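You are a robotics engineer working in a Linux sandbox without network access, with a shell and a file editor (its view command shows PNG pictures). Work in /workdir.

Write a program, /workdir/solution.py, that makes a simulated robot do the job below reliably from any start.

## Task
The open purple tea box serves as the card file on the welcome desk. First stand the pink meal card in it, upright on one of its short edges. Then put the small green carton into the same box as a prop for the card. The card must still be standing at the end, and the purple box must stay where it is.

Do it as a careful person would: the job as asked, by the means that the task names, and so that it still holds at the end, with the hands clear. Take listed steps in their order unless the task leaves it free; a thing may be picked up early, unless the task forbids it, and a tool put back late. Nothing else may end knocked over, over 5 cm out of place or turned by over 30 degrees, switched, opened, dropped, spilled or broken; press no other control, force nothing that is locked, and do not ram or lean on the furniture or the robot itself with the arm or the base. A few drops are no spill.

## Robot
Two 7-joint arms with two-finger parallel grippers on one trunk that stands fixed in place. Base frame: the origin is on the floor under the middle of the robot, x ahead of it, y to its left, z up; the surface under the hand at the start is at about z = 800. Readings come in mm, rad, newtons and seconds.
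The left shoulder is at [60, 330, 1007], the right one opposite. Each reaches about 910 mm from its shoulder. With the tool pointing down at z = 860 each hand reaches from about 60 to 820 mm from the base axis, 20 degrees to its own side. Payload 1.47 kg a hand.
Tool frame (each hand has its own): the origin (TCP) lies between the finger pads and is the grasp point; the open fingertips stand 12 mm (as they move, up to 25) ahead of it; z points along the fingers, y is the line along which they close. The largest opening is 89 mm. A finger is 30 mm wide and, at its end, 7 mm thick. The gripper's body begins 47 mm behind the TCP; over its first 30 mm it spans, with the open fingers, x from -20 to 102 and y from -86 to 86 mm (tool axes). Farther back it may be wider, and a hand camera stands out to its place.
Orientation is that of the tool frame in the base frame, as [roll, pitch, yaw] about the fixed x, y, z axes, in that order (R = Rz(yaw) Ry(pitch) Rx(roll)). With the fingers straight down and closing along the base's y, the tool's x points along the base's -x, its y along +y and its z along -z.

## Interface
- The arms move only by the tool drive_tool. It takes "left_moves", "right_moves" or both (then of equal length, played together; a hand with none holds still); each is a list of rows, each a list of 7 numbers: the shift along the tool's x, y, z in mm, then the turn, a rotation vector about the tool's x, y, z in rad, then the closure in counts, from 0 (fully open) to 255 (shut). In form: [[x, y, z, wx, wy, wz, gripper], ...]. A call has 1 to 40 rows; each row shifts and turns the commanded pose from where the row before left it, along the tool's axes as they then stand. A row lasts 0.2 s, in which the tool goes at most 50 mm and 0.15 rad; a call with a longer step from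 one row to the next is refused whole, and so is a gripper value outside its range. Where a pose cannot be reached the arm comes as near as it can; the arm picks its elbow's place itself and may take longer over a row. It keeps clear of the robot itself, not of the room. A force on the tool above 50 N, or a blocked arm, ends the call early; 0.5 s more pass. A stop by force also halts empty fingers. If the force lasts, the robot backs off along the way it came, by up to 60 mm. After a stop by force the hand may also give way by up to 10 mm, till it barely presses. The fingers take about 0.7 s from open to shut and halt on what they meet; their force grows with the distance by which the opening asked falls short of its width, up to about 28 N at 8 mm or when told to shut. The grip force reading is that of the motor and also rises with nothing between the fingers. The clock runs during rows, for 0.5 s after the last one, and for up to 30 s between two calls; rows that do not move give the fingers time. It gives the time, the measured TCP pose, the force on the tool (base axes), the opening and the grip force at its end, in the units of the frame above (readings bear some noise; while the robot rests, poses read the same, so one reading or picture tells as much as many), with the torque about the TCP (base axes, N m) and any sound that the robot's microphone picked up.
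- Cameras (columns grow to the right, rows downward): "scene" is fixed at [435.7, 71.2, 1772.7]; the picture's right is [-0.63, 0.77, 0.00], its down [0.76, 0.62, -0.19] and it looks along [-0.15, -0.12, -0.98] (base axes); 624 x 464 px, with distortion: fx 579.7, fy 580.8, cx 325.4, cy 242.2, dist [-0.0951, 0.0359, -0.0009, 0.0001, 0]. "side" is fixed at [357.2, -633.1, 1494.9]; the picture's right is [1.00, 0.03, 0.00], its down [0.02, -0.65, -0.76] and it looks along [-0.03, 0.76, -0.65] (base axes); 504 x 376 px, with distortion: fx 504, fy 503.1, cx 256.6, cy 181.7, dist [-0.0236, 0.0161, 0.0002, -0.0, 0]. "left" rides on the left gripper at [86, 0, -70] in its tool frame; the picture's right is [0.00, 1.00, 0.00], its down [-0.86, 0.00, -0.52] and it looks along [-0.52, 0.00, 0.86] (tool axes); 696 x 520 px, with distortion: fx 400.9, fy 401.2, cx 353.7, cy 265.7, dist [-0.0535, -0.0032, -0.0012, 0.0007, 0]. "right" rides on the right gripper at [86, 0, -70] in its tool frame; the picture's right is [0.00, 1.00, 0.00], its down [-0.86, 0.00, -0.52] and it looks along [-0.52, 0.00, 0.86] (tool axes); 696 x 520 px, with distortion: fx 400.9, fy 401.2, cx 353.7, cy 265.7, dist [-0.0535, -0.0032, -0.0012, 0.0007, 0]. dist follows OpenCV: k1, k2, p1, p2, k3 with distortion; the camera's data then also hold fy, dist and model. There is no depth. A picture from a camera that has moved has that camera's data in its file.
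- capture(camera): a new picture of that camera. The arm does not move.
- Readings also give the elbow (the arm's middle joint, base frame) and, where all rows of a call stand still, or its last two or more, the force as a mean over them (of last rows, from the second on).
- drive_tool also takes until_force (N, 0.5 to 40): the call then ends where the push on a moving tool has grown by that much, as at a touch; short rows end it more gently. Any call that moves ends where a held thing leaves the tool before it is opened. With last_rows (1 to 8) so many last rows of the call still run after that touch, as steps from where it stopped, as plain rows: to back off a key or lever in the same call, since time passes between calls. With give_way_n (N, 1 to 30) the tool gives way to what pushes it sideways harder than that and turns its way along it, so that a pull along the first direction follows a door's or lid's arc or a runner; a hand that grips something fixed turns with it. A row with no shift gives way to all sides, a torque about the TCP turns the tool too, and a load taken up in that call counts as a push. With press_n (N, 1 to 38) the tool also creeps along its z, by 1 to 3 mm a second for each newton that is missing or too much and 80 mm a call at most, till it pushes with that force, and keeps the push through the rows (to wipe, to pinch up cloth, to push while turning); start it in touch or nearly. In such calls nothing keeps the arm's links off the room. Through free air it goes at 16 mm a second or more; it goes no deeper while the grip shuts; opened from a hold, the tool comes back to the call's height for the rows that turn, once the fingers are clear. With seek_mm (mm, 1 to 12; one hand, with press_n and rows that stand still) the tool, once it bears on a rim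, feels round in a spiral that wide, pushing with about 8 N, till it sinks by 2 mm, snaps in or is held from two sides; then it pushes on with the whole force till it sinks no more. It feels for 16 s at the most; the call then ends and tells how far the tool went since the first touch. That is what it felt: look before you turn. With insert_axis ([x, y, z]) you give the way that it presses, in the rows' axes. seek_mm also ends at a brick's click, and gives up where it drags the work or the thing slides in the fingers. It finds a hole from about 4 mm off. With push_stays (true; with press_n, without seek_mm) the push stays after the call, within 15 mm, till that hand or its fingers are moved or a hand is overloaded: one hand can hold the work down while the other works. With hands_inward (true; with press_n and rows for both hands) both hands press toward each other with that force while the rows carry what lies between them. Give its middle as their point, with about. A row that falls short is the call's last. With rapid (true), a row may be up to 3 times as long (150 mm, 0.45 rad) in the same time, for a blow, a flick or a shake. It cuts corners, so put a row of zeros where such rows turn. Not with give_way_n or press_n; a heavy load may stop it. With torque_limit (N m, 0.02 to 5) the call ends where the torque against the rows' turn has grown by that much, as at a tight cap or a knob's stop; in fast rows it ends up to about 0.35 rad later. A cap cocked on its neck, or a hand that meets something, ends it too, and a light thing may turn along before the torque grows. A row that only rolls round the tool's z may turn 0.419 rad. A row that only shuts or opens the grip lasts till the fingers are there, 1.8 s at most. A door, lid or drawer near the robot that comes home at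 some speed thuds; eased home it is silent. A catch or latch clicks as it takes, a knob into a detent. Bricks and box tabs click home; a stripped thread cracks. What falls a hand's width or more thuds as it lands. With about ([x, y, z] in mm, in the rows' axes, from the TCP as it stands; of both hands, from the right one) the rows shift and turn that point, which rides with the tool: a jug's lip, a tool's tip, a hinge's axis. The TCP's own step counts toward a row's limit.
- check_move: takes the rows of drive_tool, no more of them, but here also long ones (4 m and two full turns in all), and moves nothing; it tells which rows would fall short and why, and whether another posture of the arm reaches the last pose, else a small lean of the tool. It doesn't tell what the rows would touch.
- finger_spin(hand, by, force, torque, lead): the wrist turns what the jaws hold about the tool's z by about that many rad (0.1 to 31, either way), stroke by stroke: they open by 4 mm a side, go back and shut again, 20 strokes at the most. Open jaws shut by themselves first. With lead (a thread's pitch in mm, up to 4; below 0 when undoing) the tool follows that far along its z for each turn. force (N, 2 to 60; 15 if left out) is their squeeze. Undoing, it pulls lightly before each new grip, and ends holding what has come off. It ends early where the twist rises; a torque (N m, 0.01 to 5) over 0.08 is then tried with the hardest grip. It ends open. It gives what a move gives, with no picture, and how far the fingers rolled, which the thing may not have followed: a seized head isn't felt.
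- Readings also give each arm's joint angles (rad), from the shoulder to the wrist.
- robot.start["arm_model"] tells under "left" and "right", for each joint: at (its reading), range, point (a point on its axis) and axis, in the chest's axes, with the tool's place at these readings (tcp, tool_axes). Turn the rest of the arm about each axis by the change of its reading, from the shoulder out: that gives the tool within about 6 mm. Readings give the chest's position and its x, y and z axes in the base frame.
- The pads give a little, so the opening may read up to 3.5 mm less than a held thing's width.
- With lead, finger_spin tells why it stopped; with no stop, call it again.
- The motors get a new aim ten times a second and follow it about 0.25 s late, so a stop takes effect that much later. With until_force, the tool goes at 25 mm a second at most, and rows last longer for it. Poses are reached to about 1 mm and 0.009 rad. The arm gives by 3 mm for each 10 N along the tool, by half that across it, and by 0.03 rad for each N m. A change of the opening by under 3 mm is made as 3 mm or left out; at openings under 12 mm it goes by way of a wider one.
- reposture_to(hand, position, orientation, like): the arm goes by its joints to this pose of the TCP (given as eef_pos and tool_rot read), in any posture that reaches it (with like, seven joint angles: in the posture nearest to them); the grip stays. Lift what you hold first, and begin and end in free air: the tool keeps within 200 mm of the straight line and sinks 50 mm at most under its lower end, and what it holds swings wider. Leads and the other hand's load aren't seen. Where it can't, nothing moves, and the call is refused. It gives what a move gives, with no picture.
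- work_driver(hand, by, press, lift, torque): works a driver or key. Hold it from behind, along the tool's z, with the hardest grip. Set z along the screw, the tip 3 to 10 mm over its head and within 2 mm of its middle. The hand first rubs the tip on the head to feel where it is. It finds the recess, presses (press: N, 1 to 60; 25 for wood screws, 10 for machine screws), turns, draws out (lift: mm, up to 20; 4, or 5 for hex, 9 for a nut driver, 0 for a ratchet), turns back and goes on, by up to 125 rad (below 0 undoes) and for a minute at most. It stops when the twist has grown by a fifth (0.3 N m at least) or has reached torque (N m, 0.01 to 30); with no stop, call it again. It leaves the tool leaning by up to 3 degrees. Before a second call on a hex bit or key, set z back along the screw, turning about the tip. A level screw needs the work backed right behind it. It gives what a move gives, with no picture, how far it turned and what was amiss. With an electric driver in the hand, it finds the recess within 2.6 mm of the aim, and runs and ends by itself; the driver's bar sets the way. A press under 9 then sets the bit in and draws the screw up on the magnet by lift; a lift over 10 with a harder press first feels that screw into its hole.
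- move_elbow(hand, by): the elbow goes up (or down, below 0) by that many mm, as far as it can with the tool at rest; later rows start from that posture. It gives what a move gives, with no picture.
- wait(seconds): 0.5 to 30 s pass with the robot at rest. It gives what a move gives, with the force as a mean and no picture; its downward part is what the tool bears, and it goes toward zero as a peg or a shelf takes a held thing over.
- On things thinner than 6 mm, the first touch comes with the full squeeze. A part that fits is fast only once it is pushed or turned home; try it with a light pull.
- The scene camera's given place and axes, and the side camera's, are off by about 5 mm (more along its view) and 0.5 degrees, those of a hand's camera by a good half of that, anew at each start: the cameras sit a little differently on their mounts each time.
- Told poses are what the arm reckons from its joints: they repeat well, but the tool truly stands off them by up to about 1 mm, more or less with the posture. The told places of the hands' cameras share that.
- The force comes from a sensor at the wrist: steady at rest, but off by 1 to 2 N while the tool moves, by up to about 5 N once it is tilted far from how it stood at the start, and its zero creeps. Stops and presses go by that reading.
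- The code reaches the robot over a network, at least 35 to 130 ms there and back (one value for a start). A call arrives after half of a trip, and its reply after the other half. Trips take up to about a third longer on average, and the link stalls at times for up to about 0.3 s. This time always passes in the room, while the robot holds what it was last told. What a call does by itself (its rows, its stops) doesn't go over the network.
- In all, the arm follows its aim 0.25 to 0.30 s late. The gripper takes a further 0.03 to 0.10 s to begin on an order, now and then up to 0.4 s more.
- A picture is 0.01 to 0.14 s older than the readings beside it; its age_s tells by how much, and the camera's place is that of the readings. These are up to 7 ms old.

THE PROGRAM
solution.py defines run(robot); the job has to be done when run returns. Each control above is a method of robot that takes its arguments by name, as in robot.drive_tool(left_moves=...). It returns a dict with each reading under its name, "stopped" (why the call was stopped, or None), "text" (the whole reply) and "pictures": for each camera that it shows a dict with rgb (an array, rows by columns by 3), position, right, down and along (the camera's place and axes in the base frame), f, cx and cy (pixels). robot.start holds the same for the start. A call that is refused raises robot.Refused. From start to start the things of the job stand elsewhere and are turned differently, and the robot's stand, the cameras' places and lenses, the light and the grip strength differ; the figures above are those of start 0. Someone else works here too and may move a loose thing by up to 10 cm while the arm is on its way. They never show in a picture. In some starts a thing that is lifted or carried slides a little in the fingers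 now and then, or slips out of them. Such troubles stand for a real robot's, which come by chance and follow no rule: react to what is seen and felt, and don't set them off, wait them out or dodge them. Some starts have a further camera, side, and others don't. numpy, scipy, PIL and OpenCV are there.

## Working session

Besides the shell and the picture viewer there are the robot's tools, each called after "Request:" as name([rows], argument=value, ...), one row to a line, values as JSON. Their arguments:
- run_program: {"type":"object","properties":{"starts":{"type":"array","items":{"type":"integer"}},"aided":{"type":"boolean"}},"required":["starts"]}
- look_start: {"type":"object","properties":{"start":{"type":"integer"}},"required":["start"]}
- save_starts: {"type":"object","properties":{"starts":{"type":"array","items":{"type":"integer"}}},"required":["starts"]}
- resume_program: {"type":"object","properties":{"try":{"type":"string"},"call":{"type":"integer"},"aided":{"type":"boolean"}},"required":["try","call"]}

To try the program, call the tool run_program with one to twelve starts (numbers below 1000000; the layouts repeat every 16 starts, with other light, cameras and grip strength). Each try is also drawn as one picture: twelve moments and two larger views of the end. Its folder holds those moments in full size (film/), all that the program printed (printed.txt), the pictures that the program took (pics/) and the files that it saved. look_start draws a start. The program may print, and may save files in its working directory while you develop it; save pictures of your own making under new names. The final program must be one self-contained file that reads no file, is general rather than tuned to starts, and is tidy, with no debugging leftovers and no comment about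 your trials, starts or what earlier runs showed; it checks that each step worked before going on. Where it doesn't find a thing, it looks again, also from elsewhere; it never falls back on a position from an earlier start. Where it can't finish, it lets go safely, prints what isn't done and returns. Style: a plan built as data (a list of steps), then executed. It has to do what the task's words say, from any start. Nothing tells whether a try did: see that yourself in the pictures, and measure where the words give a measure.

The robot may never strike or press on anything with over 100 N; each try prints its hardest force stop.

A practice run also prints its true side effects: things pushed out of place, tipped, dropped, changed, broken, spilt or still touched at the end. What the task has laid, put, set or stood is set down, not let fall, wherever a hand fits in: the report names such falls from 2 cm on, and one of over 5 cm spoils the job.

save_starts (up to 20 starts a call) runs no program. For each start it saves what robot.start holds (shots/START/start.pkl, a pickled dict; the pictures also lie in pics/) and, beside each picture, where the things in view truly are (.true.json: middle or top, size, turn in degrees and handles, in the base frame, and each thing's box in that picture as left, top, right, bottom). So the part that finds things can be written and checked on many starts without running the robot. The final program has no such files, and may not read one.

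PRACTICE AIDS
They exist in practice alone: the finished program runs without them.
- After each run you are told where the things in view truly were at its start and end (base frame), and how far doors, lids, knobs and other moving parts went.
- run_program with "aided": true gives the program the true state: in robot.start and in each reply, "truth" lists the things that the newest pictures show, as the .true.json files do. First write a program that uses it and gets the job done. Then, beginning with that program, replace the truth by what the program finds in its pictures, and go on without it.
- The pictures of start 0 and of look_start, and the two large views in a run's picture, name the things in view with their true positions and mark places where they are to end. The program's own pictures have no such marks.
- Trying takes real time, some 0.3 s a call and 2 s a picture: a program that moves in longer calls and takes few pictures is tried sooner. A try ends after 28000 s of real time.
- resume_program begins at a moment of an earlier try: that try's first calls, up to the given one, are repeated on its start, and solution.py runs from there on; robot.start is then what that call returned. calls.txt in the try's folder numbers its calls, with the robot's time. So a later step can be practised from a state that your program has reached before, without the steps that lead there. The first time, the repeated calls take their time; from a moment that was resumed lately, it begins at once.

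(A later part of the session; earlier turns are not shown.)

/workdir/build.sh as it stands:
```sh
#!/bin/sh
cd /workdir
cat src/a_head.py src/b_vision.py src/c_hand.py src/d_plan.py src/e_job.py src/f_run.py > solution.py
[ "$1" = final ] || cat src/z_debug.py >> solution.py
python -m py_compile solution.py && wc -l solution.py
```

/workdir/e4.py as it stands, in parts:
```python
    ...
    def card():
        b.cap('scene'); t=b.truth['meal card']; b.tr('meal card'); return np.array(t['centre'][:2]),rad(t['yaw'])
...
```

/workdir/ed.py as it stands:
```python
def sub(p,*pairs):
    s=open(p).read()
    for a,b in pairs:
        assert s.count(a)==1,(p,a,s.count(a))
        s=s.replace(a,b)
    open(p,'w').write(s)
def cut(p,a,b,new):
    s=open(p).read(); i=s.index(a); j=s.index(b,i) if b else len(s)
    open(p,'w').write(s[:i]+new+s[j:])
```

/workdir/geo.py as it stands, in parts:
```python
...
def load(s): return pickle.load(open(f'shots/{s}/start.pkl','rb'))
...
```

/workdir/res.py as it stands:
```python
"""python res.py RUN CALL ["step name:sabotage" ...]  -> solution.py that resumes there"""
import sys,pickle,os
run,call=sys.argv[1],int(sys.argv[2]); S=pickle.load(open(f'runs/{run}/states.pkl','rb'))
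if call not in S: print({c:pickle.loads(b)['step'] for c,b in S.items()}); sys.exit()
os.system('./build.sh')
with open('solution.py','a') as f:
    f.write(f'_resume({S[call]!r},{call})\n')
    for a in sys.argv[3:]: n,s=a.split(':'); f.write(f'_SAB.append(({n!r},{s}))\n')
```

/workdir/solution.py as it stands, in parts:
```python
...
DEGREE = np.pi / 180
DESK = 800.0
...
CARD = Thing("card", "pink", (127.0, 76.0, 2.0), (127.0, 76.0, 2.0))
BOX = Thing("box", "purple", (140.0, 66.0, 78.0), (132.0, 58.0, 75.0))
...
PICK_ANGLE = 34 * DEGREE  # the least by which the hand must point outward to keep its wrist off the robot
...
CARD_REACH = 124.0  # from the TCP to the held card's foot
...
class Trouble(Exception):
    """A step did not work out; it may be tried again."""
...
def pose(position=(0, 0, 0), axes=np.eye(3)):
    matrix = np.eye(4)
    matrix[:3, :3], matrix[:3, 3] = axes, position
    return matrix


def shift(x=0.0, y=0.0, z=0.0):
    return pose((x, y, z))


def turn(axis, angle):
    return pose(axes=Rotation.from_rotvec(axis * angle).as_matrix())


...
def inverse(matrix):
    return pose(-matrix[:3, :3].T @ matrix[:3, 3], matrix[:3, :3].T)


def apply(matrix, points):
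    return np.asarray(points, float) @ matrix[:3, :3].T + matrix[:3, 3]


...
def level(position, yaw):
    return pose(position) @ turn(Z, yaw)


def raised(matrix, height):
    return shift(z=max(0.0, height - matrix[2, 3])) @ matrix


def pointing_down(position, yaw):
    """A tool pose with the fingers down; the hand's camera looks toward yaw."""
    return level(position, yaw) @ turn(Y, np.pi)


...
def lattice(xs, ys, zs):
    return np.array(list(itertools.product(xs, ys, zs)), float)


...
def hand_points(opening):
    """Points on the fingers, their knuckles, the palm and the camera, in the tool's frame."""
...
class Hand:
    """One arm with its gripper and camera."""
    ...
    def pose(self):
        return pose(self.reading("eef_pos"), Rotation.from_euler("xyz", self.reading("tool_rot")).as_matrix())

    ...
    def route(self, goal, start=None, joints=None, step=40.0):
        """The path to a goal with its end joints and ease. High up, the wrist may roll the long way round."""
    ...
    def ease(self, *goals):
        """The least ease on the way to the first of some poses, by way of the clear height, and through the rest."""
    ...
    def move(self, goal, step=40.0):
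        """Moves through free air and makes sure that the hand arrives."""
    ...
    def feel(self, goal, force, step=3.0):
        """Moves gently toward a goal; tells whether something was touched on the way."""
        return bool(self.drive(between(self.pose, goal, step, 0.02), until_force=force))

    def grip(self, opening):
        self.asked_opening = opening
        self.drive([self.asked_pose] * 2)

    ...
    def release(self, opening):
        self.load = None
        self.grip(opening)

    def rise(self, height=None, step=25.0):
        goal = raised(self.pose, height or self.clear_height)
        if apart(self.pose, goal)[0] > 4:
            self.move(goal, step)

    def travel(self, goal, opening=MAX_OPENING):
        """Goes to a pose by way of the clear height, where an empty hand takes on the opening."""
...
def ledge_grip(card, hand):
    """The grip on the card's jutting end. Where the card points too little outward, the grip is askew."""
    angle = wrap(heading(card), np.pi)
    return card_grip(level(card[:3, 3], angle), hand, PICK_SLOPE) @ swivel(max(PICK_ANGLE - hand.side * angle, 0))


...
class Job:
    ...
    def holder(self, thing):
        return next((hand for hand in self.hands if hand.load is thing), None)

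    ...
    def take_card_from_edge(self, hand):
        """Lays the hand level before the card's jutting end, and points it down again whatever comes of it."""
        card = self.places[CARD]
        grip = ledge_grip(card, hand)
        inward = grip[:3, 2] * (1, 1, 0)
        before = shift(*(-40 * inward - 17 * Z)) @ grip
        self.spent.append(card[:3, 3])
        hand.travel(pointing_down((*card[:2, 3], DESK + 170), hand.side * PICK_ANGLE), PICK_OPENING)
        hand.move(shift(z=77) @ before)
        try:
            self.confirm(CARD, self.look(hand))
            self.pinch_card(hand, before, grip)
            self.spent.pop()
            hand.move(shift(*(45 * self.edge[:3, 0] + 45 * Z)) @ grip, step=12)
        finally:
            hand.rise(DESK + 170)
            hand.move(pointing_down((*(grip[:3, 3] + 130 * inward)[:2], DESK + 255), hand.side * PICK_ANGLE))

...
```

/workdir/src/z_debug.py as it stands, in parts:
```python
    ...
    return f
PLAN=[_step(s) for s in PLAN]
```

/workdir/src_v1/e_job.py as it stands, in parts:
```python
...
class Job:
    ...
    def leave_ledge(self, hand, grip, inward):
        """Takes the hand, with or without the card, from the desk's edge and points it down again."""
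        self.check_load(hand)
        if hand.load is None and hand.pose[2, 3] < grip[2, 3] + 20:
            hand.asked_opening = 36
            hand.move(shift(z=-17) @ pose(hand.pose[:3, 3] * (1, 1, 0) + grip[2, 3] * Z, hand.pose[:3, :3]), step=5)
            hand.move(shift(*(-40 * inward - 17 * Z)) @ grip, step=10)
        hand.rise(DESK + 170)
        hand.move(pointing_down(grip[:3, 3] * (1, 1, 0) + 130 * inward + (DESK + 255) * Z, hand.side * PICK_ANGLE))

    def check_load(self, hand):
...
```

View /workdir/runs/031_start8/film.png

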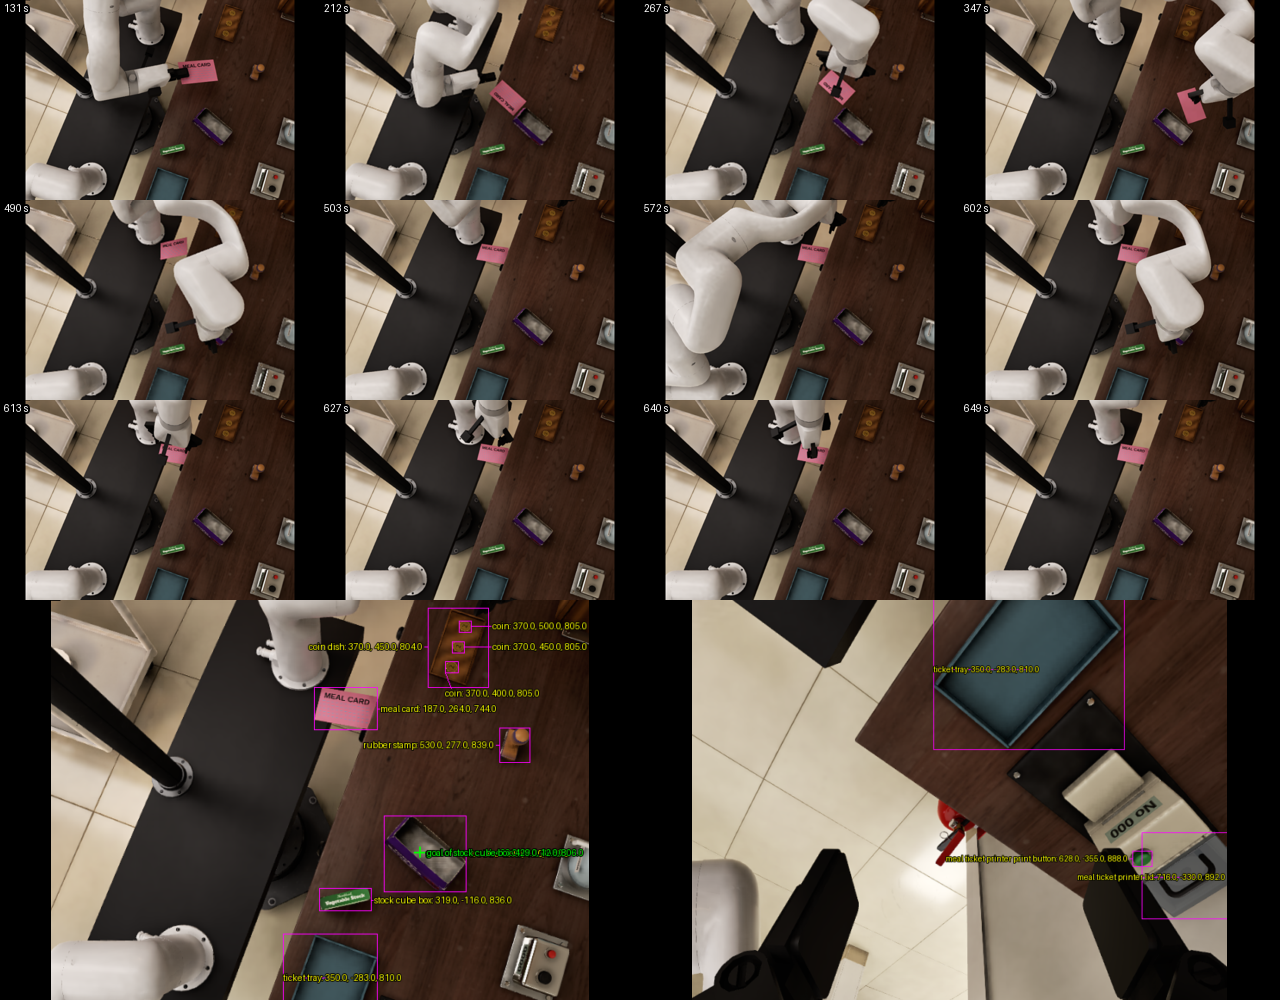

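```bash
cd /workdir && head -150 runs/031_start8/debug.txt | cut -c1-220
```

```text
    228 capture {'camera': 'scene'}
    229 capture {'camera': 'side'}
    231 l 10  t 224.9 [367.0, 346.6, 1117.8] w 88.8 F [0.0, -0.2, 0.0] el 1278 
    232 l 4  t 226.3 [330.4, 359.8, 1119.4] w 88.8 F [-0.3, 0.0, -0.2] el 1260 
    233 capture {'camera': 'scene'}
    234 capture {'camera': 'side'}
STEP bring the card within grasp call 234 real 180
    236 r 12  t 229.8 [374.6, -21.9, 1038.7] w 88.8 F [0.0, -0.2, -0.3] el 1141 
    237 capture {'camera': 'right'}
    239 r 15  t 233.5 [414.3, 75.9, 1039.3] w 88.8 F [0.0, -0.3, -0.5] el 1207 
    240 capture {'camera': 'right'}
      fit box [428.7  12.1 839. ] [  0.   0. -22.] [[159.0, 51.0, 0.0], [147.0, 75.0, 0.0]] True
  confirm box [428.7  12.1 839. ] [  0.   0. -22.]  (0.0s)
      fit card [412.3  27.5 853.8] [180.  -53.1  68. ] [[0.0, 0.0, 0.0], [0.0, 0.0, 0.0]] False
      fit card [406.2  12.4 853.8] [   0.   -53.1 -112. ] [[0.0, 0.0, 0.0], [0.0, 0.0, 0.0]] False
      fit card [412.9  29.  854.8] [-180.   -54.6   68. ] [[0.0, 0.0, 0.0], [0.0, 0.0, 0.0]] False
  inspect_box None inside False  carton  (13.5s)
  best_seat left [21.5  3.1  1.   3.1] (0.6s)
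  best_seat right [21.5  3.1  1.   3.1] (0.5s)
    241 capture {'camera': 'scene'}
    242 capture {'camera': 'side'}
  search card [322.5  85.4 801. ] (3.9s)
    244 r 3  t 236.2 [322.3, 100.1, 1024.3] w 88.8 F [0.1, -0.2, 0.1] el 1225 
    245 capture {'camera': 'right'}
    247 r 13  t 239.6 [320.5, 94.8, 1024.7] w 88.8 F [0.2, 0.1, -0.3] el 1275 
    248 capture {'camera': 'right'}
  locate card [308.1  92.6 801. ] [  0.    0.  157.1]  (13.3s)
    249 capture {'camera': 'scene'}
    250 capture {'camera': 'side'}
    252 r 18  t 247.2 [329.9, -360.3, 1119.9] w 88.8 F [0.1, 0.1, -0.5] el 1060 
    254 l 8  t 250.2 [322.1, 94.0, 1005.2] w 24.8 F [-0.7, 0.3, 0.3] el 1296 
    256 l 3  t 252.2 [320.5, 92.6, 911.9] w 24.8 F [-0.6, 0.5, 0.1] el 1301 
    257 capture {'camera': 'left'}
      fit card [308.8  92.5 801. ] [  0.    0.  156.6] [[240.0, 138.0, 0.0]] True
  confirm card [308.8  92.5 801. ] [  0.    0.  156.6]  (0.0s)
    259 l 4  t 253.7 [320.9, 93.3, 841.3] w 24.8 F [-0.7, 0.0, 0.6] el 1305 
    260 l 6 {'until_force': 3} t 255.3 [320.9, 93.4, 827.5] w 24.8 F [-4.4, 2.0, 10.1] el 1304 stopped in row 6 (left hand): TOUCH
    261 l 17 {'press_n': 8} t 259.3 [341.9, 149.0, 827.2] w 25.3 F [-1.0, -2.8, 7.1] el 1304 
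    262 l 3  t 260.4 [340.1, 151.9, 853.7] w 24.8 F [-0.5, 0.2, -0.3] el 1303 
  slide_card left 25.0 [321.1  92.6 827.3] [180.   0. 180.] way [18.2 57.4  0. ] swing 0 cost 3.0 (40.4s)
    264 l 7  t 262.4 [340.1, 151.4, 1004.6] w 24.8 F [-0.3, 0.1, -0.1] el 1289 
    266 l 1  t 263.8 [314.9, 146.9, 1024.7] w 88.3 F [-0.5, 0.3, 0.2] el 1282 
    267 capture {'camera': 'left'}
    269 l 13  t 267.1 [323.9, 132.2, 1025.1] w 88.3 F [-0.4, 0.3, 0.1] el 1287 
    270 capture {'camera': 'left'}
  locate card [329.7 143.4 801. ] [  0.    0.  -23.3]  (18.2s)
    271 capture {'camera': 'scene'}
    272 capture {'camera': 'side'}
    274 l 4  t 271.8 [329.8, 143.2, 1004.1] w 88.3 F [-0.6, 0.1, 0.3] el 1288 
    276 l 3  t 273.0 [329.8, 142.7, 912.1] w 88.8 F [-0.3, -0.1, 0.7] el 1296 
    277 capture {'camera': 'left'}
      fit card [329.3 143.7 801. ] [  0.    0.  -23.2] [[240.0, 138.0, 0.0]] True
  confirm card [329.3 143.7 801. ] [  0.    0.  -23.2]  (0.0s)
    279 l 5  t 274.8 [329.9, 143.7, 828.1] w 88.3 F [-0.4, 0.1, 0.3] el 1304 
    280 l 6 {'until_force': 3} t 276.5 [330.4, 143.3, 814.5] w 88.8 F [-0.1, 0.1, 1.1] el 1305 stopped in row 6 (left hand): TOUCH
    281 l 26 {'press_n': 6} t 282.2 [327.1, 222.6, 814.5] w 88.8 F [0.1, -2.0, 6.3] el 1301 
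    282 l 3  t 283.4 [325.6, 223.7, 841.7] w 88.3 F [-0.4, -0.3, 0.2] el 1294 
  slide_card left 88.8 [329.7 143.4 814.5] [-180.     0.  -113.3] way [-3.5 76.6  0. ] swing 57 cost 1.5 (43.0s)
    284 l 7  t 285.4 [326.2, 223.7, 1005.6] w 88.3 F [-0.4, 0.0, -0.1] el 1268 
    286 l 3  t 286.6 [340.6, 214.7, 1024.7] w 88.3 F [0.1, 0.2, -0.3] el 1277 
    287 capture {'camera': 'left'}
    289 l 13  t 289.9 [331.1, 194.8, 1024.3] w 88.3 F [-0.7, 0.2, 0.2] el 1278 
    290 capture {'camera': 'left'}
  locate card [334.4 210.4 801. ] [ 0.   0.  30.2]  (18.0s)
    291 capture {'camera': 'scene'}
    292 capture {'camera': 'side'}
    294 l 9  t 293.2 [347.7, 210.1, 1005.2] w 24.4 F [-0.4, 0.0, 0.5] el 1276 
    296 l 3  t 294.5 [347.6, 210.5, 911.8] w 24.4 F [-0.2, 0.3, 0.1] el 1286 
    297 capture {'camera': 'left'}
      fit card [333.7 210.5 801. ] [ 0.   0.  30.1] [[240.0, 138.0, 0.0]] True
  confirm card [333.7 210.5 801. ] [ 0.   0.  30.1]  (0.0s)
    299 l 4  t 296.0 [347.4, 210.7, 841.0] w 24.4 F [-0.5, 0.1, 0.4] el 1299 
    300 l 6 {'until_force': 3} t 297.6 [346.7, 210.5, 827.4] w 24.4 F [-0.8, -0.1, 1.2] el 1301 stopped in row 5 (left hand): TOUCH
    301 l 19 {'press_n': 8} t 301.9 [278.0, 198.3, 827.2] w 24.8 F [2.8, 1.0, 7.7] el 1284 
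    302 l 3  t 303.1 [273.7, 200.0, 853.0] w 24.4 F [-0.6, 0.0, 0.0] el 1271 
  slide_card left 25.0 [347.4 210.4 827.3] [180.   0. 180.] way [-71.1 -10.4   0. ] swing 0 cost 1.5 (37.5s)
    304 l 7  t 305.1 [273.4, 199.5, 1004.7] w 24.4 F [-0.3, -0.3, 0.0] el 1242 
    306 l 1  t 305.9 [250.4, 198.3, 1024.8] w 88.8 F [-0.6, 0.3, 0.2] el 1229 
    307 capture {'camera': 'left'}
    309 l 13  t 309.2 [261.7, 180.5, 1024.4] w 88.8 F [-0.7, 0.2, 0.1] el 1243 
    310 capture {'camera': 'left'}
  locate card [265.9 198.1 801. ] [   0.     0.  -149.7]  (16.4s)
    311 capture {'camera': 'scene'}
    312 capture {'camera': 'side'}
STEP pick up the card call 312 real 396
    314 l 8  t 312.3 [266.1, 198.2, 1004.8] w 36.1 F [-0.5, 0.1, 0.3] el 1242 
    316 l 1  t 313.1 [266.2, 197.9, 970.0] w 36.1 F [-0.5, -0.2, 0.5] el 1243 
    318 l 16  t 316.9 [183.8, 145.4, 886.7] w 36.1 F [-0.7, 0.2, 0.5] el 1287 
    319 capture {'camera': 'left'}
      fit card [268.  199.3 801. ] [   0.     0.  -149.7] [[240.0, 138.0, 0.0]] True
  confirm card [268.  199.3 801. ] [   0.     0.  -149.7]  (0.0s)
    321 l 4  t 318.4 [184.1, 146.2, 809.4] w 36.1 F [-0.6, 0.3, 0.4] el 1238 
    322 l 7 {'until_force': 4} t 320.6 [216.9, 168.8, 809.3] w 36.1 F [-0.4, -0.2, 0.4] el 1249 
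    323 l 4  t 321.9 [216.6, 167.7, 825.1] w 16.1 F [-0.5, 0.1, 0.4] el 1261 
    324 l 2  t 323.1 [216.7, 167.7, 825.1] w 2.3 F [-0.5, 0.0, 0.3] el 1261 
    326 l 6  t 324.9 [261.5, 169.3, 872.0] w 2.3 F [-0.8, 0.0, 0.5] el 1291 
    328 l 4  t 326.3 [261.9, 169.6, 969.8] w 2.3 F [-0.7, 0.1, 0.2] el 1299 
    330 l 16  t 330.1 [321.9, 239.4, 1054.8] w 2.3 F [-0.4, -0.2, 0.0] el 1264 
STEP stand the card in the box call 330 real 452
  best_seat left [21.5  3.1  1.   3.1] (0.7s)
    332 l 8  t 332.9 [394.5, 56.0, 1031.7] w 0.0 F [-0.5, -0.3, -0.2] el 1304 stopped in row 7 (left hand): the held thing left the tool
TROUBLE the card has slipped out of the left hand
STEP bring the card within grasp call 332 real 460
    334 l 16  t 336.7 [443.0, -52.0, 1039.9] w 88.8 F [-0.1, -0.1, 0.6] el 1282 
    335 capture {'camera': 'left'}
    337 l 10  t 339.4 [373.5, -23.3, 1039.3] w 88.8 F [-0.4, 0.0, 0.7] el 1301 
    338 capture {'camera': 'left'}
      fit box [428.8  11.9 839. ] [  0.    0.  -22.2] [[135.0, 66.0, 0.0], [126.0, 78.0, 0.0]] True
  confirm box [428.8  11.9 839. ] [  0.    0.  -22.2]  (0.0s)
      fit card [421.8  36.9 862. ] [-178.9  -68.6   67.7] [[0.0, 3.0, 0.0], [24.0, 3.0, 0.0]] False
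      fit card [420.7  38.2 862.9] [-179.9  -71.2   67.6] [[0.0, 0.0, 0.0], [24.0, 3.0, 0.0]] False
      fit card [420.3  37.2 862.1] [-179.8  -69.9   67.5] [[0.0, 3.0, 0.0], [18.0, 6.0, 0.0]] False
  inspect_box None inside False  carton  (19.3s)
  best_seat left [21.5  3.1  1.   3.1] (0.7s)
  best_seat right [19.3  3.1  1.   0. ] (0.7s)
    339 capture {'camera': 'scene'}
    340 capture {'camera': 'side'}
  search card [479.5 121.7 801. ] (5.0s)
    342 l 5  t 343.0 [466.6, 115.0, 1025.5] w 88.8 F [-0.7, -0.2, 0.5] el 1303 
    343 capture {'camera': 'left'}
    345 l 13  t 346.4 [484.4, 107.1, 1025.5] w 88.8 F [-0.4, -0.1, 0.3] el 1300 
    346 capture {'camera': 'left'}
  locate card [479.3 120.5 801. ] [  0.    0.  127.3]  (17.3s)
    347 capture {'camera': 'scene'}
    348 capture {'camera': 'side'}
    350 l 17  t 354.0 [491.9, 120.6, 1005.5] w 24.8 F [-0.5, -0.2, 0.5] el 1299 
    352 l 3  t 355.2 [492.2, 121.1, 912.1] w 24.8 F [-0.7, -0.4, 0.5] el 1294 
    353 capture {'camera': 'left'}
      fit card [478.6 120.8 801. ] [  0.    0.  127.3] [[240.0, 69.0, 0.0]] True
  confirm card [478.6 120.8 801. ] [  0.    0.  127.3]  (0.0s)
    355 l 4  t 356.7 [492.5, 120.8, 841.6] w 24.8 F [-0.5, -0.1, 0.4] el 1283 
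    356 l 7 {'until_force': 3} t 358.5 [492.7, 120.3, 827.4] w 24.8 F [-0.4, -0.1, 0.4] el 1279 stopped in row 6 (left hand): TOUCH
    357 l 40 {'press_n': 8} t 367.1 [362.7, 236.4, 827.2] w 25.3 F [2.0, -2.8, 8.1] el 1303 
    358 l 7 {'press_n': 8} t 369.0 [336.5, 260.1, 827.2] w 25.3 F [1.9, -3.0, 8.7] el 1298 
    359 l 3  t 370.2 [332.9, 261.5, 852.7] w 24.8 F [-0.5, -0.2, 0.2] el 1291 
  slide_card left 25.0 [492.3 120.5 827.3] [180.   0. 180.] way [-153.1  134.5    0. ] swing 0 cost 2.4 (61.6s)
    361 l 7  t 372.2 [332.4, 261.4, 1005.3] w 24.8 F [-0.5, -0.4, 0.6] el 1266 
    363 l 1  t 373.1 [307.4, 261.3, 1025.2] w 88.8 F [-0.4, -0.4, 0.4] el 1250 
    364 capture {'camera': 'left'}
    366 l 13  t 376.6 [325.8, 235.1, 1025.1] w 88.8 F [-0.4, -0.4, 0.2] el 1261 
    367 capture {'camera': 'left'}
  locate card [328.8 250.3 801. ] [  0.   0. 129.]  (16.8s)
    368 capture {'camera': 'scene'}
    369 capture {'camera': 'side'}
    371 l 7  t 381.7 [328.7, 250.6, 1005.3] w 88.8 F [-0.3, -0.3, 0.7] el 1266 
    373 l 3  t 382.9 [329.0, 249.9, 911.8] w 88.8 F [0.0, -0.2, 0.0] el 1276 
    374 capture {'camera': 'left'}
      fit card [328.5 250.2 801. ] [  0.   0. 129.] [[240.0, 138.0, 0.0]] True
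  confirm card [328.5 250.2 801. ] [  0.   0. 129.]  (0.0s)
    376 l 5  t 384.6 [329.0, 250.1, 828.4] w 88.8 F [-0.5, -0.2, 0.3] el 1297 
```

```bash
cd /workdir && sed -n 150,215p runs/031_start8/debug.txt | cut -c1-220; grep -n "left the tool\|slipped" runs/*/debug.txt | cut -c1-230 | tail -30
```

```text
    376 l 5  t 384.6 [329.0, 250.1, 828.4] w 88.8 F [-0.5, -0.2, 0.3] el 1297 
    377 l 6 {'until_force': 3} t 386.3 [330.1, 249.4, 814.5] w 88.8 F [-0.6, -0.3, 1.9] el 1300 stopped in row 6 (left hand): TOUCH
    378 l 37 {'press_n': 6} t 394.2 [383.2, 183.2, 814.2] w 88.8 F [0.3, 2.0, 4.7] el 1303 
    379 l 3  t 395.4 [381.9, 183.5, 841.7] w 88.8 F [-0.4, -0.3, 0.5] el 1304 
  slide_card left 88.8 [328.8 250.3 814.5] [-180.    0. -141.] way [ 52.4 -65.2   0. ] swing 85 cost 1.6 (54.8s)
    381 l 7  t 397.4 [382.1, 184.4, 1004.8] w 88.8 F [-0.3, 0.1, 0.0] el 1293 
    383 l 2  t 398.6 [395.2, 176.9, 1025.3] w 88.8 F [-0.5, 0.0, 0.4] el 1296 
    384 capture {'camera': 'left'}
    386 l 13  t 401.9 [351.8, 186.9, 1025.2] w 88.8 F [-0.2, -0.1, 0.2] el 1286 
    387 capture {'camera': 'left'}
  locate card [353.5 198.  801. ] [  0.    0.  177.8]  (17.3s)
    388 capture {'camera': 'scene'}
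    389 capture {'camera': 'side'}
    391 l 4  t 406.7 [354.1, 198.8, 1005.6] w 88.8 F [-0.5, -0.2, 0.5] el 1285 
    393 l 3  t 407.9 [352.8, 197.8, 911.3] w 88.8 F [-0.2, -0.2, 0.1] el 1293 
    394 capture {'camera': 'left'}
      fit card [353.2 197.9 801. ] [  0.    0.  177.8] [[240.0, 138.0, 0.0]] True
  confirm card [353.2 197.9 801. ] [  0.    0.  177.8]  (0.0s)
    396 l 5  t 409.6 [352.7, 198.2, 828.1] w 88.8 F [-0.1, -0.1, 0.4] el 1304 
    397 l 6 {'until_force': 3} t 411.3 [353.5, 198.2, 814.4] w 88.8 F [-0.3, -0.2, 1.2] el 1304 stopped in row 6 (left hand): TOUCH
    398 l 18 {'press_n': 6} t 415.4 [327.6, 219.6, 814.4] w 89.2 F [0.9, -1.5, 5.0] el 1300 
    399 l 3  t 416.6 [324.2, 221.3, 841.2] w 88.8 F [-0.3, -0.6, 0.4] el 1294 
  slide_card left 88.8 [353.5 198.  814.5] [-180.     0.   -92.2] way [-27.2  22.    0. ] swing 36 cost 1.2 (38.7s)
    401 l 7  t 418.6 [324.6, 220.6, 1005.3] w 88.8 F [0.2, -0.3, 0.4] el 1267 
    403 l 2  t 419.6 [335.8, 205.9, 1025.6] w 88.8 F [0.0, -0.3, 0.0] el 1276 
    404 capture {'camera': 'left'}
    406 l 13  t 422.9 [327.8, 204.1, 1025.7] w 88.8 F [-0.5, -0.1, 0.5] el 1274 
    407 capture {'camera': 'left'}
  locate card [338.2 213.4 801. ] [ 0.   0.  16.8]  (16.4s)
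    408 capture {'camera': 'scene'}
    409 capture {'camera': 'side'}
    411 l 11  t 429.1 [338.3, 213.3, 1004.9] w 88.8 F [-0.3, -0.3, 0.5] el 1277 
    413 l 3  t 430.2 [338.4, 213.3, 911.9] w 88.8 F [-0.3, -0.4, 0.7] el 1287 
    414 capture {'camera': 'left'}
      fit card [338.4 213.4 801. ] [ 0.   0.  16.9] [[240.0, 138.0, 0.0]] True
  confirm card [338.4 213.4 801. ] [ 0.   0.  16.9]  (0.0s)
    416 l 5  t 432.0 [339.0, 212.8, 828.4] w 88.8 F [-0.2, 0.0, 0.2] el 1302 
    417 l 6 {'until_force': 3} t 433.6 [339.0, 213.0, 814.7] w 88.8 F [-0.4, 0.4, 2.1] el 1303 stopped in row 5 (left hand): TOUCH
    418 l 11 {'press_n': 6} t 436.4 [326.8, 183.6, 814.2] w 89.2 F [1.1, 1.3, 4.9] el 1303 
    419 l 3  t 437.7 [326.0, 183.5, 841.6] w 88.8 F [-0.2, -0.5, 0.1] el 1299 
  slide_card left 88.8 [338.2 213.4 814.5] [180.    0.  -73.2] way [-11.9 -28.3   0. ] swing 17 cost 1.2 (36.7s)
    421 l 7  t 439.7 [325.5, 183.9, 1004.2] w 88.8 F [-0.4, -0.6, -0.1] el 1276 
    423 l 2  t 440.7 [334.7, 171.4, 1024.9] w 88.8 F [-0.7, -0.4, 0.3] el 1282 
    424 capture {'camera': 'left'}
    426 l 13  t 444.0 [317.0, 180.1, 1024.2] w 88.8 F [-0.3, -0.3, 0.1] el 1275 
    427 capture {'camera': 'left'}
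  locate card [328.5 189.7 801. ] [ 0.   0.  32.1]  (17.3s)
    428 capture {'camera': 'scene'}
    429 capture {'camera': 'side'}
    431 l 5  t 446.5 [341.9, 190.3, 1004.8] w 24.4 F [-0.3, -0.4, 0.2] el 1280 
    433 l 3  t 447.9 [341.3, 190.0, 912.2] w 24.4 F [-0.2, -0.5, 0.4] el 1289 
    434 capture {'camera': 'left'}
      fit card [328.3 190.3 801. ] [ 0.   0.  32.1] [[240.0, 132.0, 0.0]] True
  confirm card [328.3 190.3 801. ] [ 0.   0.  32.1]  (0.0s)
    436 l 4  t 449.4 [342.5, 189.6, 841.1] w 24.4 F [0.1, -0.4, 0.4] el 1300 
    437 l 6 {'until_force': 3} t 451.0 [342.5, 189.6, 827.6] w 24.4 F [-0.1, -0.4, 0.4] el 1302 stopped in row 5 (left hand): TOUCH
    438 l 18 {'press_n': 8} t 455.1 [277.4, 198.7, 827.3] w 24.4 F [3.3, -0.1, 8.1] el 1284 
    439 l 3  t 456.3 [273.2, 200.4, 852.5] w 24.4 F [-0.4, -0.1, 0.0] el 1271 
  slide_card left 25.0 [341.5 189.7 827.3] [180.   0. 180.] way [-65.2  10.3   0. ] swing 0 cost 1.4 (33.3s)
    441 l 7  t 458.4 [273.5, 200.6, 1006.0] w 24.4 F [-0.1, -0.3, 0.0] el 1243 
    443 l 1  t 459.8 [248.6, 199.4, 1025.4] w 88.8 F [-0.2, -0.5, 0.3] el 1230 
    444 capture {'camera': 'left'}
    446 l 13  t 463.0 [261.7, 180.9, 1025.7] w 88.8 F [-0.4, -0.2, -0.1] el 1244 
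    447 capture {'camera': 'left'}
  locate card [264.7 197.3 801. ] [ 0.   0.  32.4]  (18.6s)
    448 capture {'camera': 'scene'}
runs/021_start4/debug.txt:168:    181 r 10  t 203.4 [493.0, -109.4, 969.7] w 20.8 F [-0.1, 0.3, -0.7] el 1297 stopped in row 7 (right hand): the held thing left the tool
runs/021_start4/debug.txt:169:TROUBLE the carton has slipped out of the right hand
runs/021_start4/debug.txt:205:    216 r 10  t 242.4 [479.3, -103.4, 980.8] w 20.8 F [0.0, 0.4, 0.0] el 1299 stopped in row 7 (right hand): the held thing left the tool
runs/021_start4/debug.txt:206:TROUBLE the carton has slipped out of the right hand
runs/021_start5/debug.txt:202:    218 l 10  t 224.4 [434.3, 10.6, 951.4] w 20.7 F [0.0, -0.2, 0.4] el 1294 stopped in row 5 (left hand): the held thing left the tool
runs/021_start5/debug.txt:203:TROUBLE the carton has slipped out of the left hand
runs/030_start8/debug.txt:9:TROUBLE the card has slipped out of the left hand
runs/030_start8/debug.txt:87:    227 l 8  t 220.6 [408.7, 21.0, 1027.8] w 0.0 F [-0.6, 0.6, 0.1] el 1301 stopped in row 8 (left hand): the held thing left the tool
runs/030_start8/debug.txt:88:TROUBLE the card has slipped out of the left hand
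runs/031_start8/debug.txt:101:    332 l 8  t 332.9 [394.5, 56.0, 1031.7] w 0.0 F [-0.5, -0.3, -0.2] el 1304 stopped in row 7 (left hand): the held thing left the tool
runs/031_start8/debug.txt:102:TROUBLE the card has slipped out of the left hand
runs/031_start8/debug.txt:230:    467 l 16  t 484.5 [321.8, 237.0, 1055.2] w 0.0 F [0.1, -0.6, 0.1] el 1265 stopped in row 16 (left hand): the held thing left the tool
runs/031_start8/debug.txt:231:TROUBLE the card has slipped out of the left hand
```

```bash
cd /workdir && sed -n 215,240p runs/031_start8/debug.txt | cut -c1-220; echo; head -12 runs/030_start8/debug.txt | cut -c1-220;  sed -n 70,90p runs/030_start8/debug.txt | cut -c1-220; echo; grep -n "card_slip\|slip " runs/027_start*/debug.txt runs/021_start*/debug.txt | cut -c1-200
```

```text
    448 capture {'camera': 'scene'}
    449 capture {'camera': 'side'}
STEP pick up the card call 449 real 835
    451 l 8  t 466.2 [265.0, 197.6, 1004.3] w 36.3 F [0.0, -0.4, 0.3] el 1242 
    453 l 1  t 467.0 [265.3, 197.3, 970.3] w 36.3 F [-0.3, -0.2, 0.6] el 1243 
    455 l 16  t 471.0 [183.9, 143.4, 886.7] w 36.3 F [-0.3, 0.0, 0.3] el 1286 
    456 capture {'camera': 'left'}
      fit card [265.2 198.2 801. ] [ 0.   0.  32.3] [[225.0, 72.0, 0.0]] True
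  confirm card [265.2 198.2 801. ] [ 0.   0.  32.3]  (0.0s)
    458 l 4  t 472.5 [183.7, 144.4, 810.1] w 36.3 F [-0.2, -0.2, 0.1] el 1235 
    459 l 7 {'until_force': 4} t 474.6 [216.1, 166.3, 809.5] w 36.3 F [-0.4, 0.0, 0.5] el 1246 
    460 l 4  t 476.0 [215.9, 166.4, 824.9] w 16.3 F [-0.2, 0.3, 0.3] el 1258 
    461 l 2  t 477.3 [216.0, 166.4, 825.2] w 2.3 F [-0.2, 0.2, 1.6] el 1257 
    463 l 6  t 479.1 [261.6, 166.5, 871.5] w 2.3 F [-0.4, -0.1, 0.2] el 1289 
    465 l 4  t 480.5 [261.5, 166.8, 969.6] w 2.3 F [-0.1, 0.1, 0.1] el 1298 
    467 l 16  t 484.5 [321.8, 237.0, 1055.2] w 0.0 F [0.1, -0.6, 0.1] el 1265 stopped in row 16 (left hand): the held thing left the tool
TROUBLE the card has slipped out of the left hand
STEP bring the card within grasp call 467 real 901
    469 l 10  t 487.1 [442.7, -52.2, 1039.3] w 88.8 F [-0.4, -0.5, 0.5] el 1281 
    470 capture {'camera': 'left'}
    472 l 10  t 489.8 [374.3, -22.5, 1040.1] w 88.8 F [-0.1, -0.2, 0.2] el 1301 
    473 capture {'camera': 'left'}
      fit box [428.9  11.9 839. ] [  0.    0.  -22.3] [[177.0, 69.0, 0.0], [168.0, 78.0, 0.0]] True
  confirm box [428.9  11.9 839. ] [  0.    0.  -22.3]  (0.0s)
      fit card [412.5  27.4 853.8] [180.  -53.1  67.7] [[0.0, 0.0, 0.0], [0.0, 0.0, 0.0]] False
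      fit card [406.4  12.4 853.8] [   0.   -53.1 -112.3] [[0.0, 0.0, 0.0], [0.0, 0.0, 0.0]] False

    143 capture {'camera': 'scene'}
    144 capture {'camera': 'side'}
STEP stand the card in the box call 144 real 248
SABOTAGE
    145 l 3  t 135.8 [321.4, 189.2, 1054.9] w 14.7 F [-0.1, 0.3, 0.5] el 1275 
    146 l 3  t 137.2 [321.4, 189.2, 1054.9] w 0.0 F [0.0, 0.1, 0.4] el 1275 
  best_seat left [21.8  3.1  1.   3.1] (0.5s)
    148 l 8  t 139.9 [415.9, 2.4, 1026.0] w 0.0 F [-0.5, 0.1, 0.8] el 1297 
TROUBLE the card has slipped out of the left hand
STEP bring the card within grasp call 148 real 259
    150 l 17  t 143.9 [442.4, -51.6, 1039.1] w 88.8 F [-0.5, 0.3, 0.7] el 1282 
    151 capture {'camera': 'left'}
    207 capture {'camera': 'side'}
STEP pick up the card call 207 real 392
    209 l 8  t 200.0 [263.5, 171.3, 1004.4] w 36.3 F [-0.6, -0.1, 0.4] el 1252 
    211 l 1  t 200.8 [263.6, 171.4, 970.4] w 36.3 F [-0.4, 0.3, 0.4] el 1253 
    213 l 16  t 204.6 [184.0, 115.8, 886.7] w 36.3 F [-0.4, 0.8, 0.2] el 1277 
    214 capture {'camera': 'left'}
      fit card [264.9 172.9 801. ] [ 0.   0.  35.2] [[240.0, 138.0, 0.0]] True
  confirm card [264.9 172.9 801. ] [ 0.   0.  35.2] TRUE [263.0, 172.0, 801.0] -145.0 tilt 0 (0.0s)
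    216 l 4  t 206.1 [184.2, 116.3, 809.2] w 36.3 F [-0.7, 0.2, 0.0] el 1231 
    217 l 7 {'until_force': 4} t 208.2 [216.3, 138.4, 809.5] w 36.3 F [-0.6, 0.7, 0.4] el 1242 
    218 l 4  t 209.6 [216.5, 138.7, 824.6] w 16.3 F [-0.7, 0.8, -0.1] el 1253 
    219 l 2  t 210.9 [216.5, 138.6, 824.6] w 2.3 F [-0.7, 0.8, 0.0] el 1253 
    221 l 6  t 212.7 [260.7, 138.6, 871.1] w 2.3 F [-0.6, 0.2, 0.1] el 1282 
    223 l 4  t 214.1 [260.9, 138.4, 970.1] w 2.3 F [-0.3, 0.1, 0.2] el 1303 
    225 l 16  t 217.9 [320.7, 211.2, 1055.2] w 2.3 F [-0.5, 0.3, 0.3] el 1269 
STEP stand the card in the box call 225 real 439
  best_seat left [21.8  3.1  1.   3.1] (0.6s)
    227 l 8  t 220.6 [408.7, 21.0, 1027.8] w 0.0 F [-0.6, 0.6, 0.1] el 1301 stopped in row 8 (left hand): the held thing left the tool
TROUBLE the card has slipped out of the left hand
STEP bring the card within grasp call 227 real 447
    229 l 17  t 224.6 [442.2, -51.0, 1039.5] w 88.8 F [-0.9, -0.3, -0.3] el 1282 

runs/027_start6/debug.txt:132:  card_slip [0.1 0.  0. ] [ 0.  -0.2  0. ] TRUE [521.0, 129.0, 965.0] 173.0 tilt 84 (0.0s)
runs/027_start6/debug.txt:175:  slip [-0.1  0.   0.1] [ 0.  -0.1  0. ] TRUE [523.0, 109.0, 976.0] 84.0 tilt 0 (0.0s)
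runs/027_start6/debug.txt:180:  slip [-0.2  0.   0.5] [ 0.  -0.1  0. ] TRUE [522.0, 109.0, 929.0] 84.0 tilt 0 (0.0s)
runs/027_start7/debug.txt:166:  card_slip [-0.2  0.   0. ] [0.  0.8 0. ] TRUE [525.0, 57.0, 964.0] -151.0 tilt 96 (0.0s)
runs/027_start7/debug.txt:209:  slip [-0.1  0.  -0.4] [ 0. -0.  0.] TRUE [517.0, 76.0, 977.0] -54.0 tilt 0 (0.0s)
runs/027_start7/debug.txt:214:  slip [0.  0.  0.2] [ 0. -0.  0.] TRUE [516.0, 75.0, 930.0] -54.0 tilt 0 (0.0s)
runs/027_start8/debug.txt:132:  card_slip [1. 0. 0.] [ 0. -4.  0.] TRUE [420.0, 8.0, 964.0] 30.0 tilt 84 (0.0s)
runs/027_start8/debug.txt:174:  slip [-2.4  0.   1.7] [0.  4.5 0. ] TRUE [440.0, 9.0, 971.0] 157.0 tilt 5 (0.8s)
runs/027_start8/debug.txt:179:  slip [-2.3  0.   1.9] [0.  4.4 0. ] TRUE [439.0, 10.0, 929.0] 158.0 tilt 0 (0.7s)
runs/027_start9/debug.txt:169:  card_slip [-0.1  0.   0. ] [0.  0.5 0. ] TRUE [572.0, -40.0, 959.0] -162.0 tilt 84 (0.0s)
runs/027_start9/debug.txt:213:  slip [-0.4  0.   0.8] [0.  1.5 0. ] TRUE [573.0, -17.0, 976.0] 112.0 tilt 2 (0.8s)
runs/027_start9/debug.txt:218:  slip [-0.5  0.   0.5] [0.  1.6 0. ] TRUE [574.0, -19.0, 931.0] 112.0 tilt 0 (0.8s)
runs/021_start1/debug.txt:132:  card_slip [-0.1  0.   0. ] [0.  0.3 0. ] TRUE [603.0, 46.0, 964.0] -92.0 tilt 84 (0.0s)
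runs/021_start1/debug.txt:177:  slip [0.2 0.  0.3] [ 0. -0.  0.] TRUE [584.0, 50.0, 978.0] -2.0 tilt 1 (0.0s)
runs/021_start1/debug.txt:182:  slip [-0.2  0.   0.1] [ 0. -0.  0.] TRUE [584.0, 50.0, 931.0] -1.0 tilt 1 (0.0s)
runs/021_start2/debug.txt:132:  card_slip [1.4 0.  0.1] [ 0.  -5.5  0. ] TRUE [534.0, 102.0, 966.0] -22.0 tilt 84 (0.0s)
runs/021_start2/debug.txt:218:  slip [-0.3  0.   0.3] [ 0.  -0.1  0. ] TRUE [528.0, 112.0, 976.0] -71.0 tilt 0 (0.0s)
runs/021_start2/debug.txt:223:  slip [-0.2  0.   0. ] [ 0.  -0.2  0. ] TRUE [526.0, 112.0, 930.0] -74.0 tilt 0 (0.0s)
runs/021_start4/debug.txt:132:  card_slip [0.7 0.  0. ] [ 0.  -2.7  0. ] TRUE [532.0, 132.0, 961.0] 179.0 tilt 84 (0.0s)
runs/021_start4/debug.txt:249:  slip [-0.9  0.   1.2] [0.  2.8 0. ] TRUE [545.0, 118.0, 975.0] 113.0 tilt 3 (0.6s)
runs/021_start4/debug.txt:254:  slip [-1.5  0.   1.3] [0.  2.9 0. ] TRUE [544.0, 120.0, 931.0] 112.0 tilt 0 (0.7s)
runs/021_start5/debug.txt:168:  card_slip [0.9 0.  0. ] [ 0.  -3.5  0. ] TRUE [573.0, 121.0, 956.0] 17.0 tilt 96 (0.0s)
runs/021_start5/debug.txt:243:  slip [-0.5  0.  -0.4] [ 0.  -0.3  0. ] TRUE [569.0, 99.0, 976.0] 69.0 tilt 0 (0.6s)
runs/021_start5/debug.txt:248:  slip [-0.4  0.   0.4] [ 0.  -0.3  0. ] TRUE [568.0, 99.0, 929.0] 69.0 tilt 0 (0.0s)
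```

```bash
cd /workdir && cat > /tmp/e.py <<'EOF'
import sys; sys.path.insert(0,'/workdir')
from ed import sub, cut
sub('src/e_job.py',
('''        """Lays the hand level before the card's jutting end, and points it down again whatever comes of it."""
''','''        """Lays the hand level before the card's jutting end, and points it down again whatever comes of it.

        The card is brought well over the desk before it is turned upright.
        """
'''),
('''        inward = grip[:3, 2] * (1, 1, 0)
        before = shift(*(-40 * inward - 17 * Z)) @ grip
''','''        before = shift(*-40 * grip[:2, 2], -17) @ grip
'''),
('''            hand.rise(DESK + 170)
            hand.move(pointing_down((*(grip[:3, 3] + 130 * inward)[:2], DESK + 255), hand.side * PICK_ANGLE))
''','''            hand.rise(DESK + 160)
            hand.move(pose(apply(self.edge, (110, 170 * hand.side, 160)), grip[:3, :3]))
            hand.move(pointing_down(apply(self.edge, (180, 190 * hand.side, 245)), hand.side * PICK_ANGLE))
'''))
sub('src/z_debug.py',
('''PLAN=[_step''','''def _lean(d,along=0):
    def f(job):
        h=job.holder(CARD); b=job.places[BOX]
        s=np.sign((inverse(b)@h.pose)[1,3])
        foot=b@shift(along,s*(33+d),-39)@turn(X,s*10*DEGREE)
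        t=max((foot@pointing_down((0,0,CARD_REACH),y) for y in (0,np.pi)),key=lambda t:h.ease(t))
        h.travel(shift(z=10)@t); h.feel(shift(z=-5)@t,2); h.release(80); h.move(h.pose@shift(z=-80),10); raise Trouble('sabotage')
    return f
PLAN=[_step'''))
EOF
python /tmp/e.py && ./build.sh && cat > /tmp/sw.py <<'EOF'
import sys,pickle; sys.path.insert(0,'/workdir')
import os; os.chdir('/tmp')
from solution import *
import types
for st in (0,5,8):
    start=pickle.load(open(f'/workdir/shots/{st}/start.pkl','rb'))
    link=types.SimpleNamespace(robot=types.SimpleNamespace(start=start),readings=start)
    for name in ('left','right'):
        h=Hand(link,name)
        for ex in (250,300):
          for y in (100,200):
            edge=level((ex,0,DESK),0); card=level((ex+12,y*h.side,801),h.side*PICK_ANGLE); grip=ledge_grip(card,h)
            before=shift(*-40*grip[:2,2],-17)@grip
            goals=[pointing_down((330,360*h.side,1120),50*DEGREE*h.side),pointing_down((*card[:2,3],DESK+170),h.side*PICK_ANGLE),shift(z=77)@before,before,grip,shift(45,0,45)@grip,raised(shift(45,0,45)@grip,960),pose(apply(edge,(110,170*h.side,160)),grip[:3,:3]),pointing_down(apply(edge,(180,190*h.side,245)),h.side*PICK_ANGLE)]
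            p=h.pose; j=None; es=[]
            for g in goals:
                path,j,e=h.route(g,p,j); p=g; es.append(round(e,2))
            low=min(apply(q,lattice((-38,38),[0],[124]))[:,2].min() for q in path); lowh=min(apply(q,hand_points(2))[:,2].min() for q in path)
            print(st,name,ex,y,es,round(low),round(lowh))
EOF
python /tmp/sw.py; for s in 6 7; do python res.py 027_start$s 1 2>&1 | tail -1 | cut -c1-600; done
```

```text
1620 solution.py
0 left 250 100 [np.float64(0.8), np.float64(0.61), np.float64(0.7), np.float64(0.82), np.float64(0.88), np.float64(0.82), np.float64(0.8), np.float64(0.47), np.float64(0.62)] 897 936
0 left 250 200 [np.float64(0.8), np.float64(0.45), np.float64(0.47), np.float64(0.66), np.float64(0.54), np.float64(0.47), np.float64(0.44), np.float64(0.47), np.float64(0.62)] 897 936
0 left 300 100 [np.float64(0.8), np.float64(0.69), np.float64(0.78), np.float64(0.86), np.float64(0.85), np.float64(0.82), np.float64(0.8), np.float64(0.54), np.float64(0.7)] 897 936
0 left 300 200 [np.float64(0.8), np.float64(0.55), np.float64(0.55), np.float64(0.62), np.float64(0.52), np.float64(0.48), np.float64(0.44), np.float64(0.54), np.float64(0.7)] 897 936
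0 right 250 100 [np.float64(0.86), np.float64(0.61), np.float64(0.7), np.float64(0.85), np.float64(0.87), np.float64(0.82), np.float64(0.8), np.float64(0.47), np.float64(0.62)] 897 936
0 right 250 200 [np.float64(0.86), np.float64(0.45), np.float64(0.47), np.float64(0.65), np.float64(0.54), np.float64(0.47), np.float64(0.44), np.float64(0.47), np.float64(0.62)] 897 936
0 right 300 100 [np.float64(0.86), np.float64(0.7), np.float64(0.78), np.float64(0.88), np.float64(0.85), np.float64(0.82), np.float64(0.8), np.float64(0.54), np.float64(0.7)] 897 936
0 right 300 200 [np.float64(0.86), np.float64(0.55), np.float64(0.55), np.float64(0.62), np.float64(0.52), np.float64(0.48), np.float64(0.45), np.float64(0.54), np.float64(0.7)] 897 936
5 left 250 100 [np.float64(0.9), np.float64(0.61), np.float64(0.71), np.float64(0.87), np.float64(0.87), np.float64(0.81), np.float64(0.8), np.float64(0.48), np.float64(0.63)] 897 936
5 left 250 200 [np.float64(0.9), np.float64(0.46), np.float64(0.48), np.float64(0.65), np.float64(0.53), np.float64(0.47), np.float64(0.45), np.float64(0.48), np.float64(0.62)] 897 936
5 left 300 100 [np.float64(0.9), np.float64(0.7), np.float64(0.78), np.float64(0.89), np.float64(0.85), np.float64(0.81), np.float64(0.8), np.float64(0.54), np.float64(0.7)] 897 936
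5 left 300 200 [np.float64(0.9), np.float64(0.56), np.float64(0.54), np.float64(0.61), np.float64(0.51), np.float64(0.48), np.float64(0.45), np.float64(0.54), np.float64(0.7)] 897 936
5 right 250 100 [np.float64(0.71), np.float64(0.61), np.float64(0.7), np.float64(0.71), np.float64(0.84), np.float64(0.84), np.float64(0.81), np.float64(0.47), np.float64(0.61)] 897 936
5 right 250 200 [np.float64(0.71), np.float64(0.45), np.float64(0.46), np.float64(0.68), np.float64(0.56), np.float64(0.48), np.float64(0.42), np.float64(0.46), np.float64(0.6)] 897 936
5 right 300 100 [np.float64(0.71), np.float64(0.69), np.float64(0.77), np.float64(0.78), np.float64(0.87), np.float64(0.83), np.float64(0.8), np.float64(0.54), np.float64(0.69)] 897 936
5 right 300 200 [np.float64(0.71), np.float64(0.55), np.float64(0.53), np.float64(0.64), np.float64(0.53), np.float64(0.49), np.float64(0.43), np.float64(0.53), np.float64(0.69)] 897 936
8 left 250 100 [np.float64(0.76), np.float64(0.61), np.float64(0.7), np.float64(0.79), np.float64(0.88), np.float64(0.83), np.float64(0.8), np.float64(0.47), np.float64(0.62)] 897 936
8 left 250 200 [np.float64(0.76), np.float64(0.45), np.float64(0.47), np.float64(0.67), np.float64(0.55), np.float64(0.48), np.float64(0.44), np.float64(0.47), np.float64(0.61)] 897 936
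8 left 300 100 [np.float64(0.76), np.float64(0.69), np.float64(0.78), np.float64(0.84), np.float64(0.86), np.float64(0.82), np.float64(0.8), np.float64(0.54), np.float64(0.7)] 897 936
8 left 300 200 [np.float64(0.76), np.float64(0.55), np.float64(0.54), np.float64(0.63), np.float64(0.52), np.float64(0.48), np.float64(0.44), np.float64(0.54), np.float64(0.7)] 897 936
8 right 250 100 [np.float64(0.86), np.float64(0.61), np.float64(0.7), np.float64(0.84), np.float64(0.87), np.float64(0.82), np.float64(0.8), np.float64(0.47), np.float64(0.62)] 897 936
8 right 250 200 [np.float64(0.86), np.float64(0.45), np.float64(0.47), np.float64(0.65), np.float64(0.54), np.float64(0.47), np.float64(0.44), np.float64(0.47), np.float64(0.62)] 897 936
8 right 300 100 [np.float64(0.86), np.float64(0.7), np.float64(0.78), np.float64(0.88), np.float64(0.85), np.float64(0.82), np.float64(0.8), np.float64(0.54), np.float64(0.7)] 897 936
8 right 300 200 [np.float64(0.86), np.float64(0.55), np.float64(0.55), np.float64(0.62), np.float64(0.52), np.float64(0.48), np.float64(0.45), np.float64(0.54), np.float64(0.7)] 897 936
{0: 'clear the view', 6: 'calibrate the right camera', 26: 'find the carton', 36: 'calibrate the left camera', 56: "find the desk's edge", 61: 'find the box', 75: 'bring the card within grasp', 123: 'pick up the card', 141: 'stand the card in the box', 151: 'check the card', 159: 'pick up the carton', 181: 'put the carton in the box', 193: 'check the result', 203: 'take the hands away'}
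{0: 'clear the view', 6: 'calibrate the right camera', 26: 'find the carton', 36: 'calibrate the left camera', 56: "find the desk's edge", 61: 'find the box', 72: 'bring the card within grasp', 160: 'pick up the card', 178: 'stand the card in the box', 188: 'check the card', 196: 'pick up the carton', 218: 'put the carton in the box', 230: 'check the result', 238: 'take the hands away'}
```

```bash
cd /workdir && python res.py 027_start6 123 "stand the card in the box:_lean(45)"
```

```text
1620 solution.py
```

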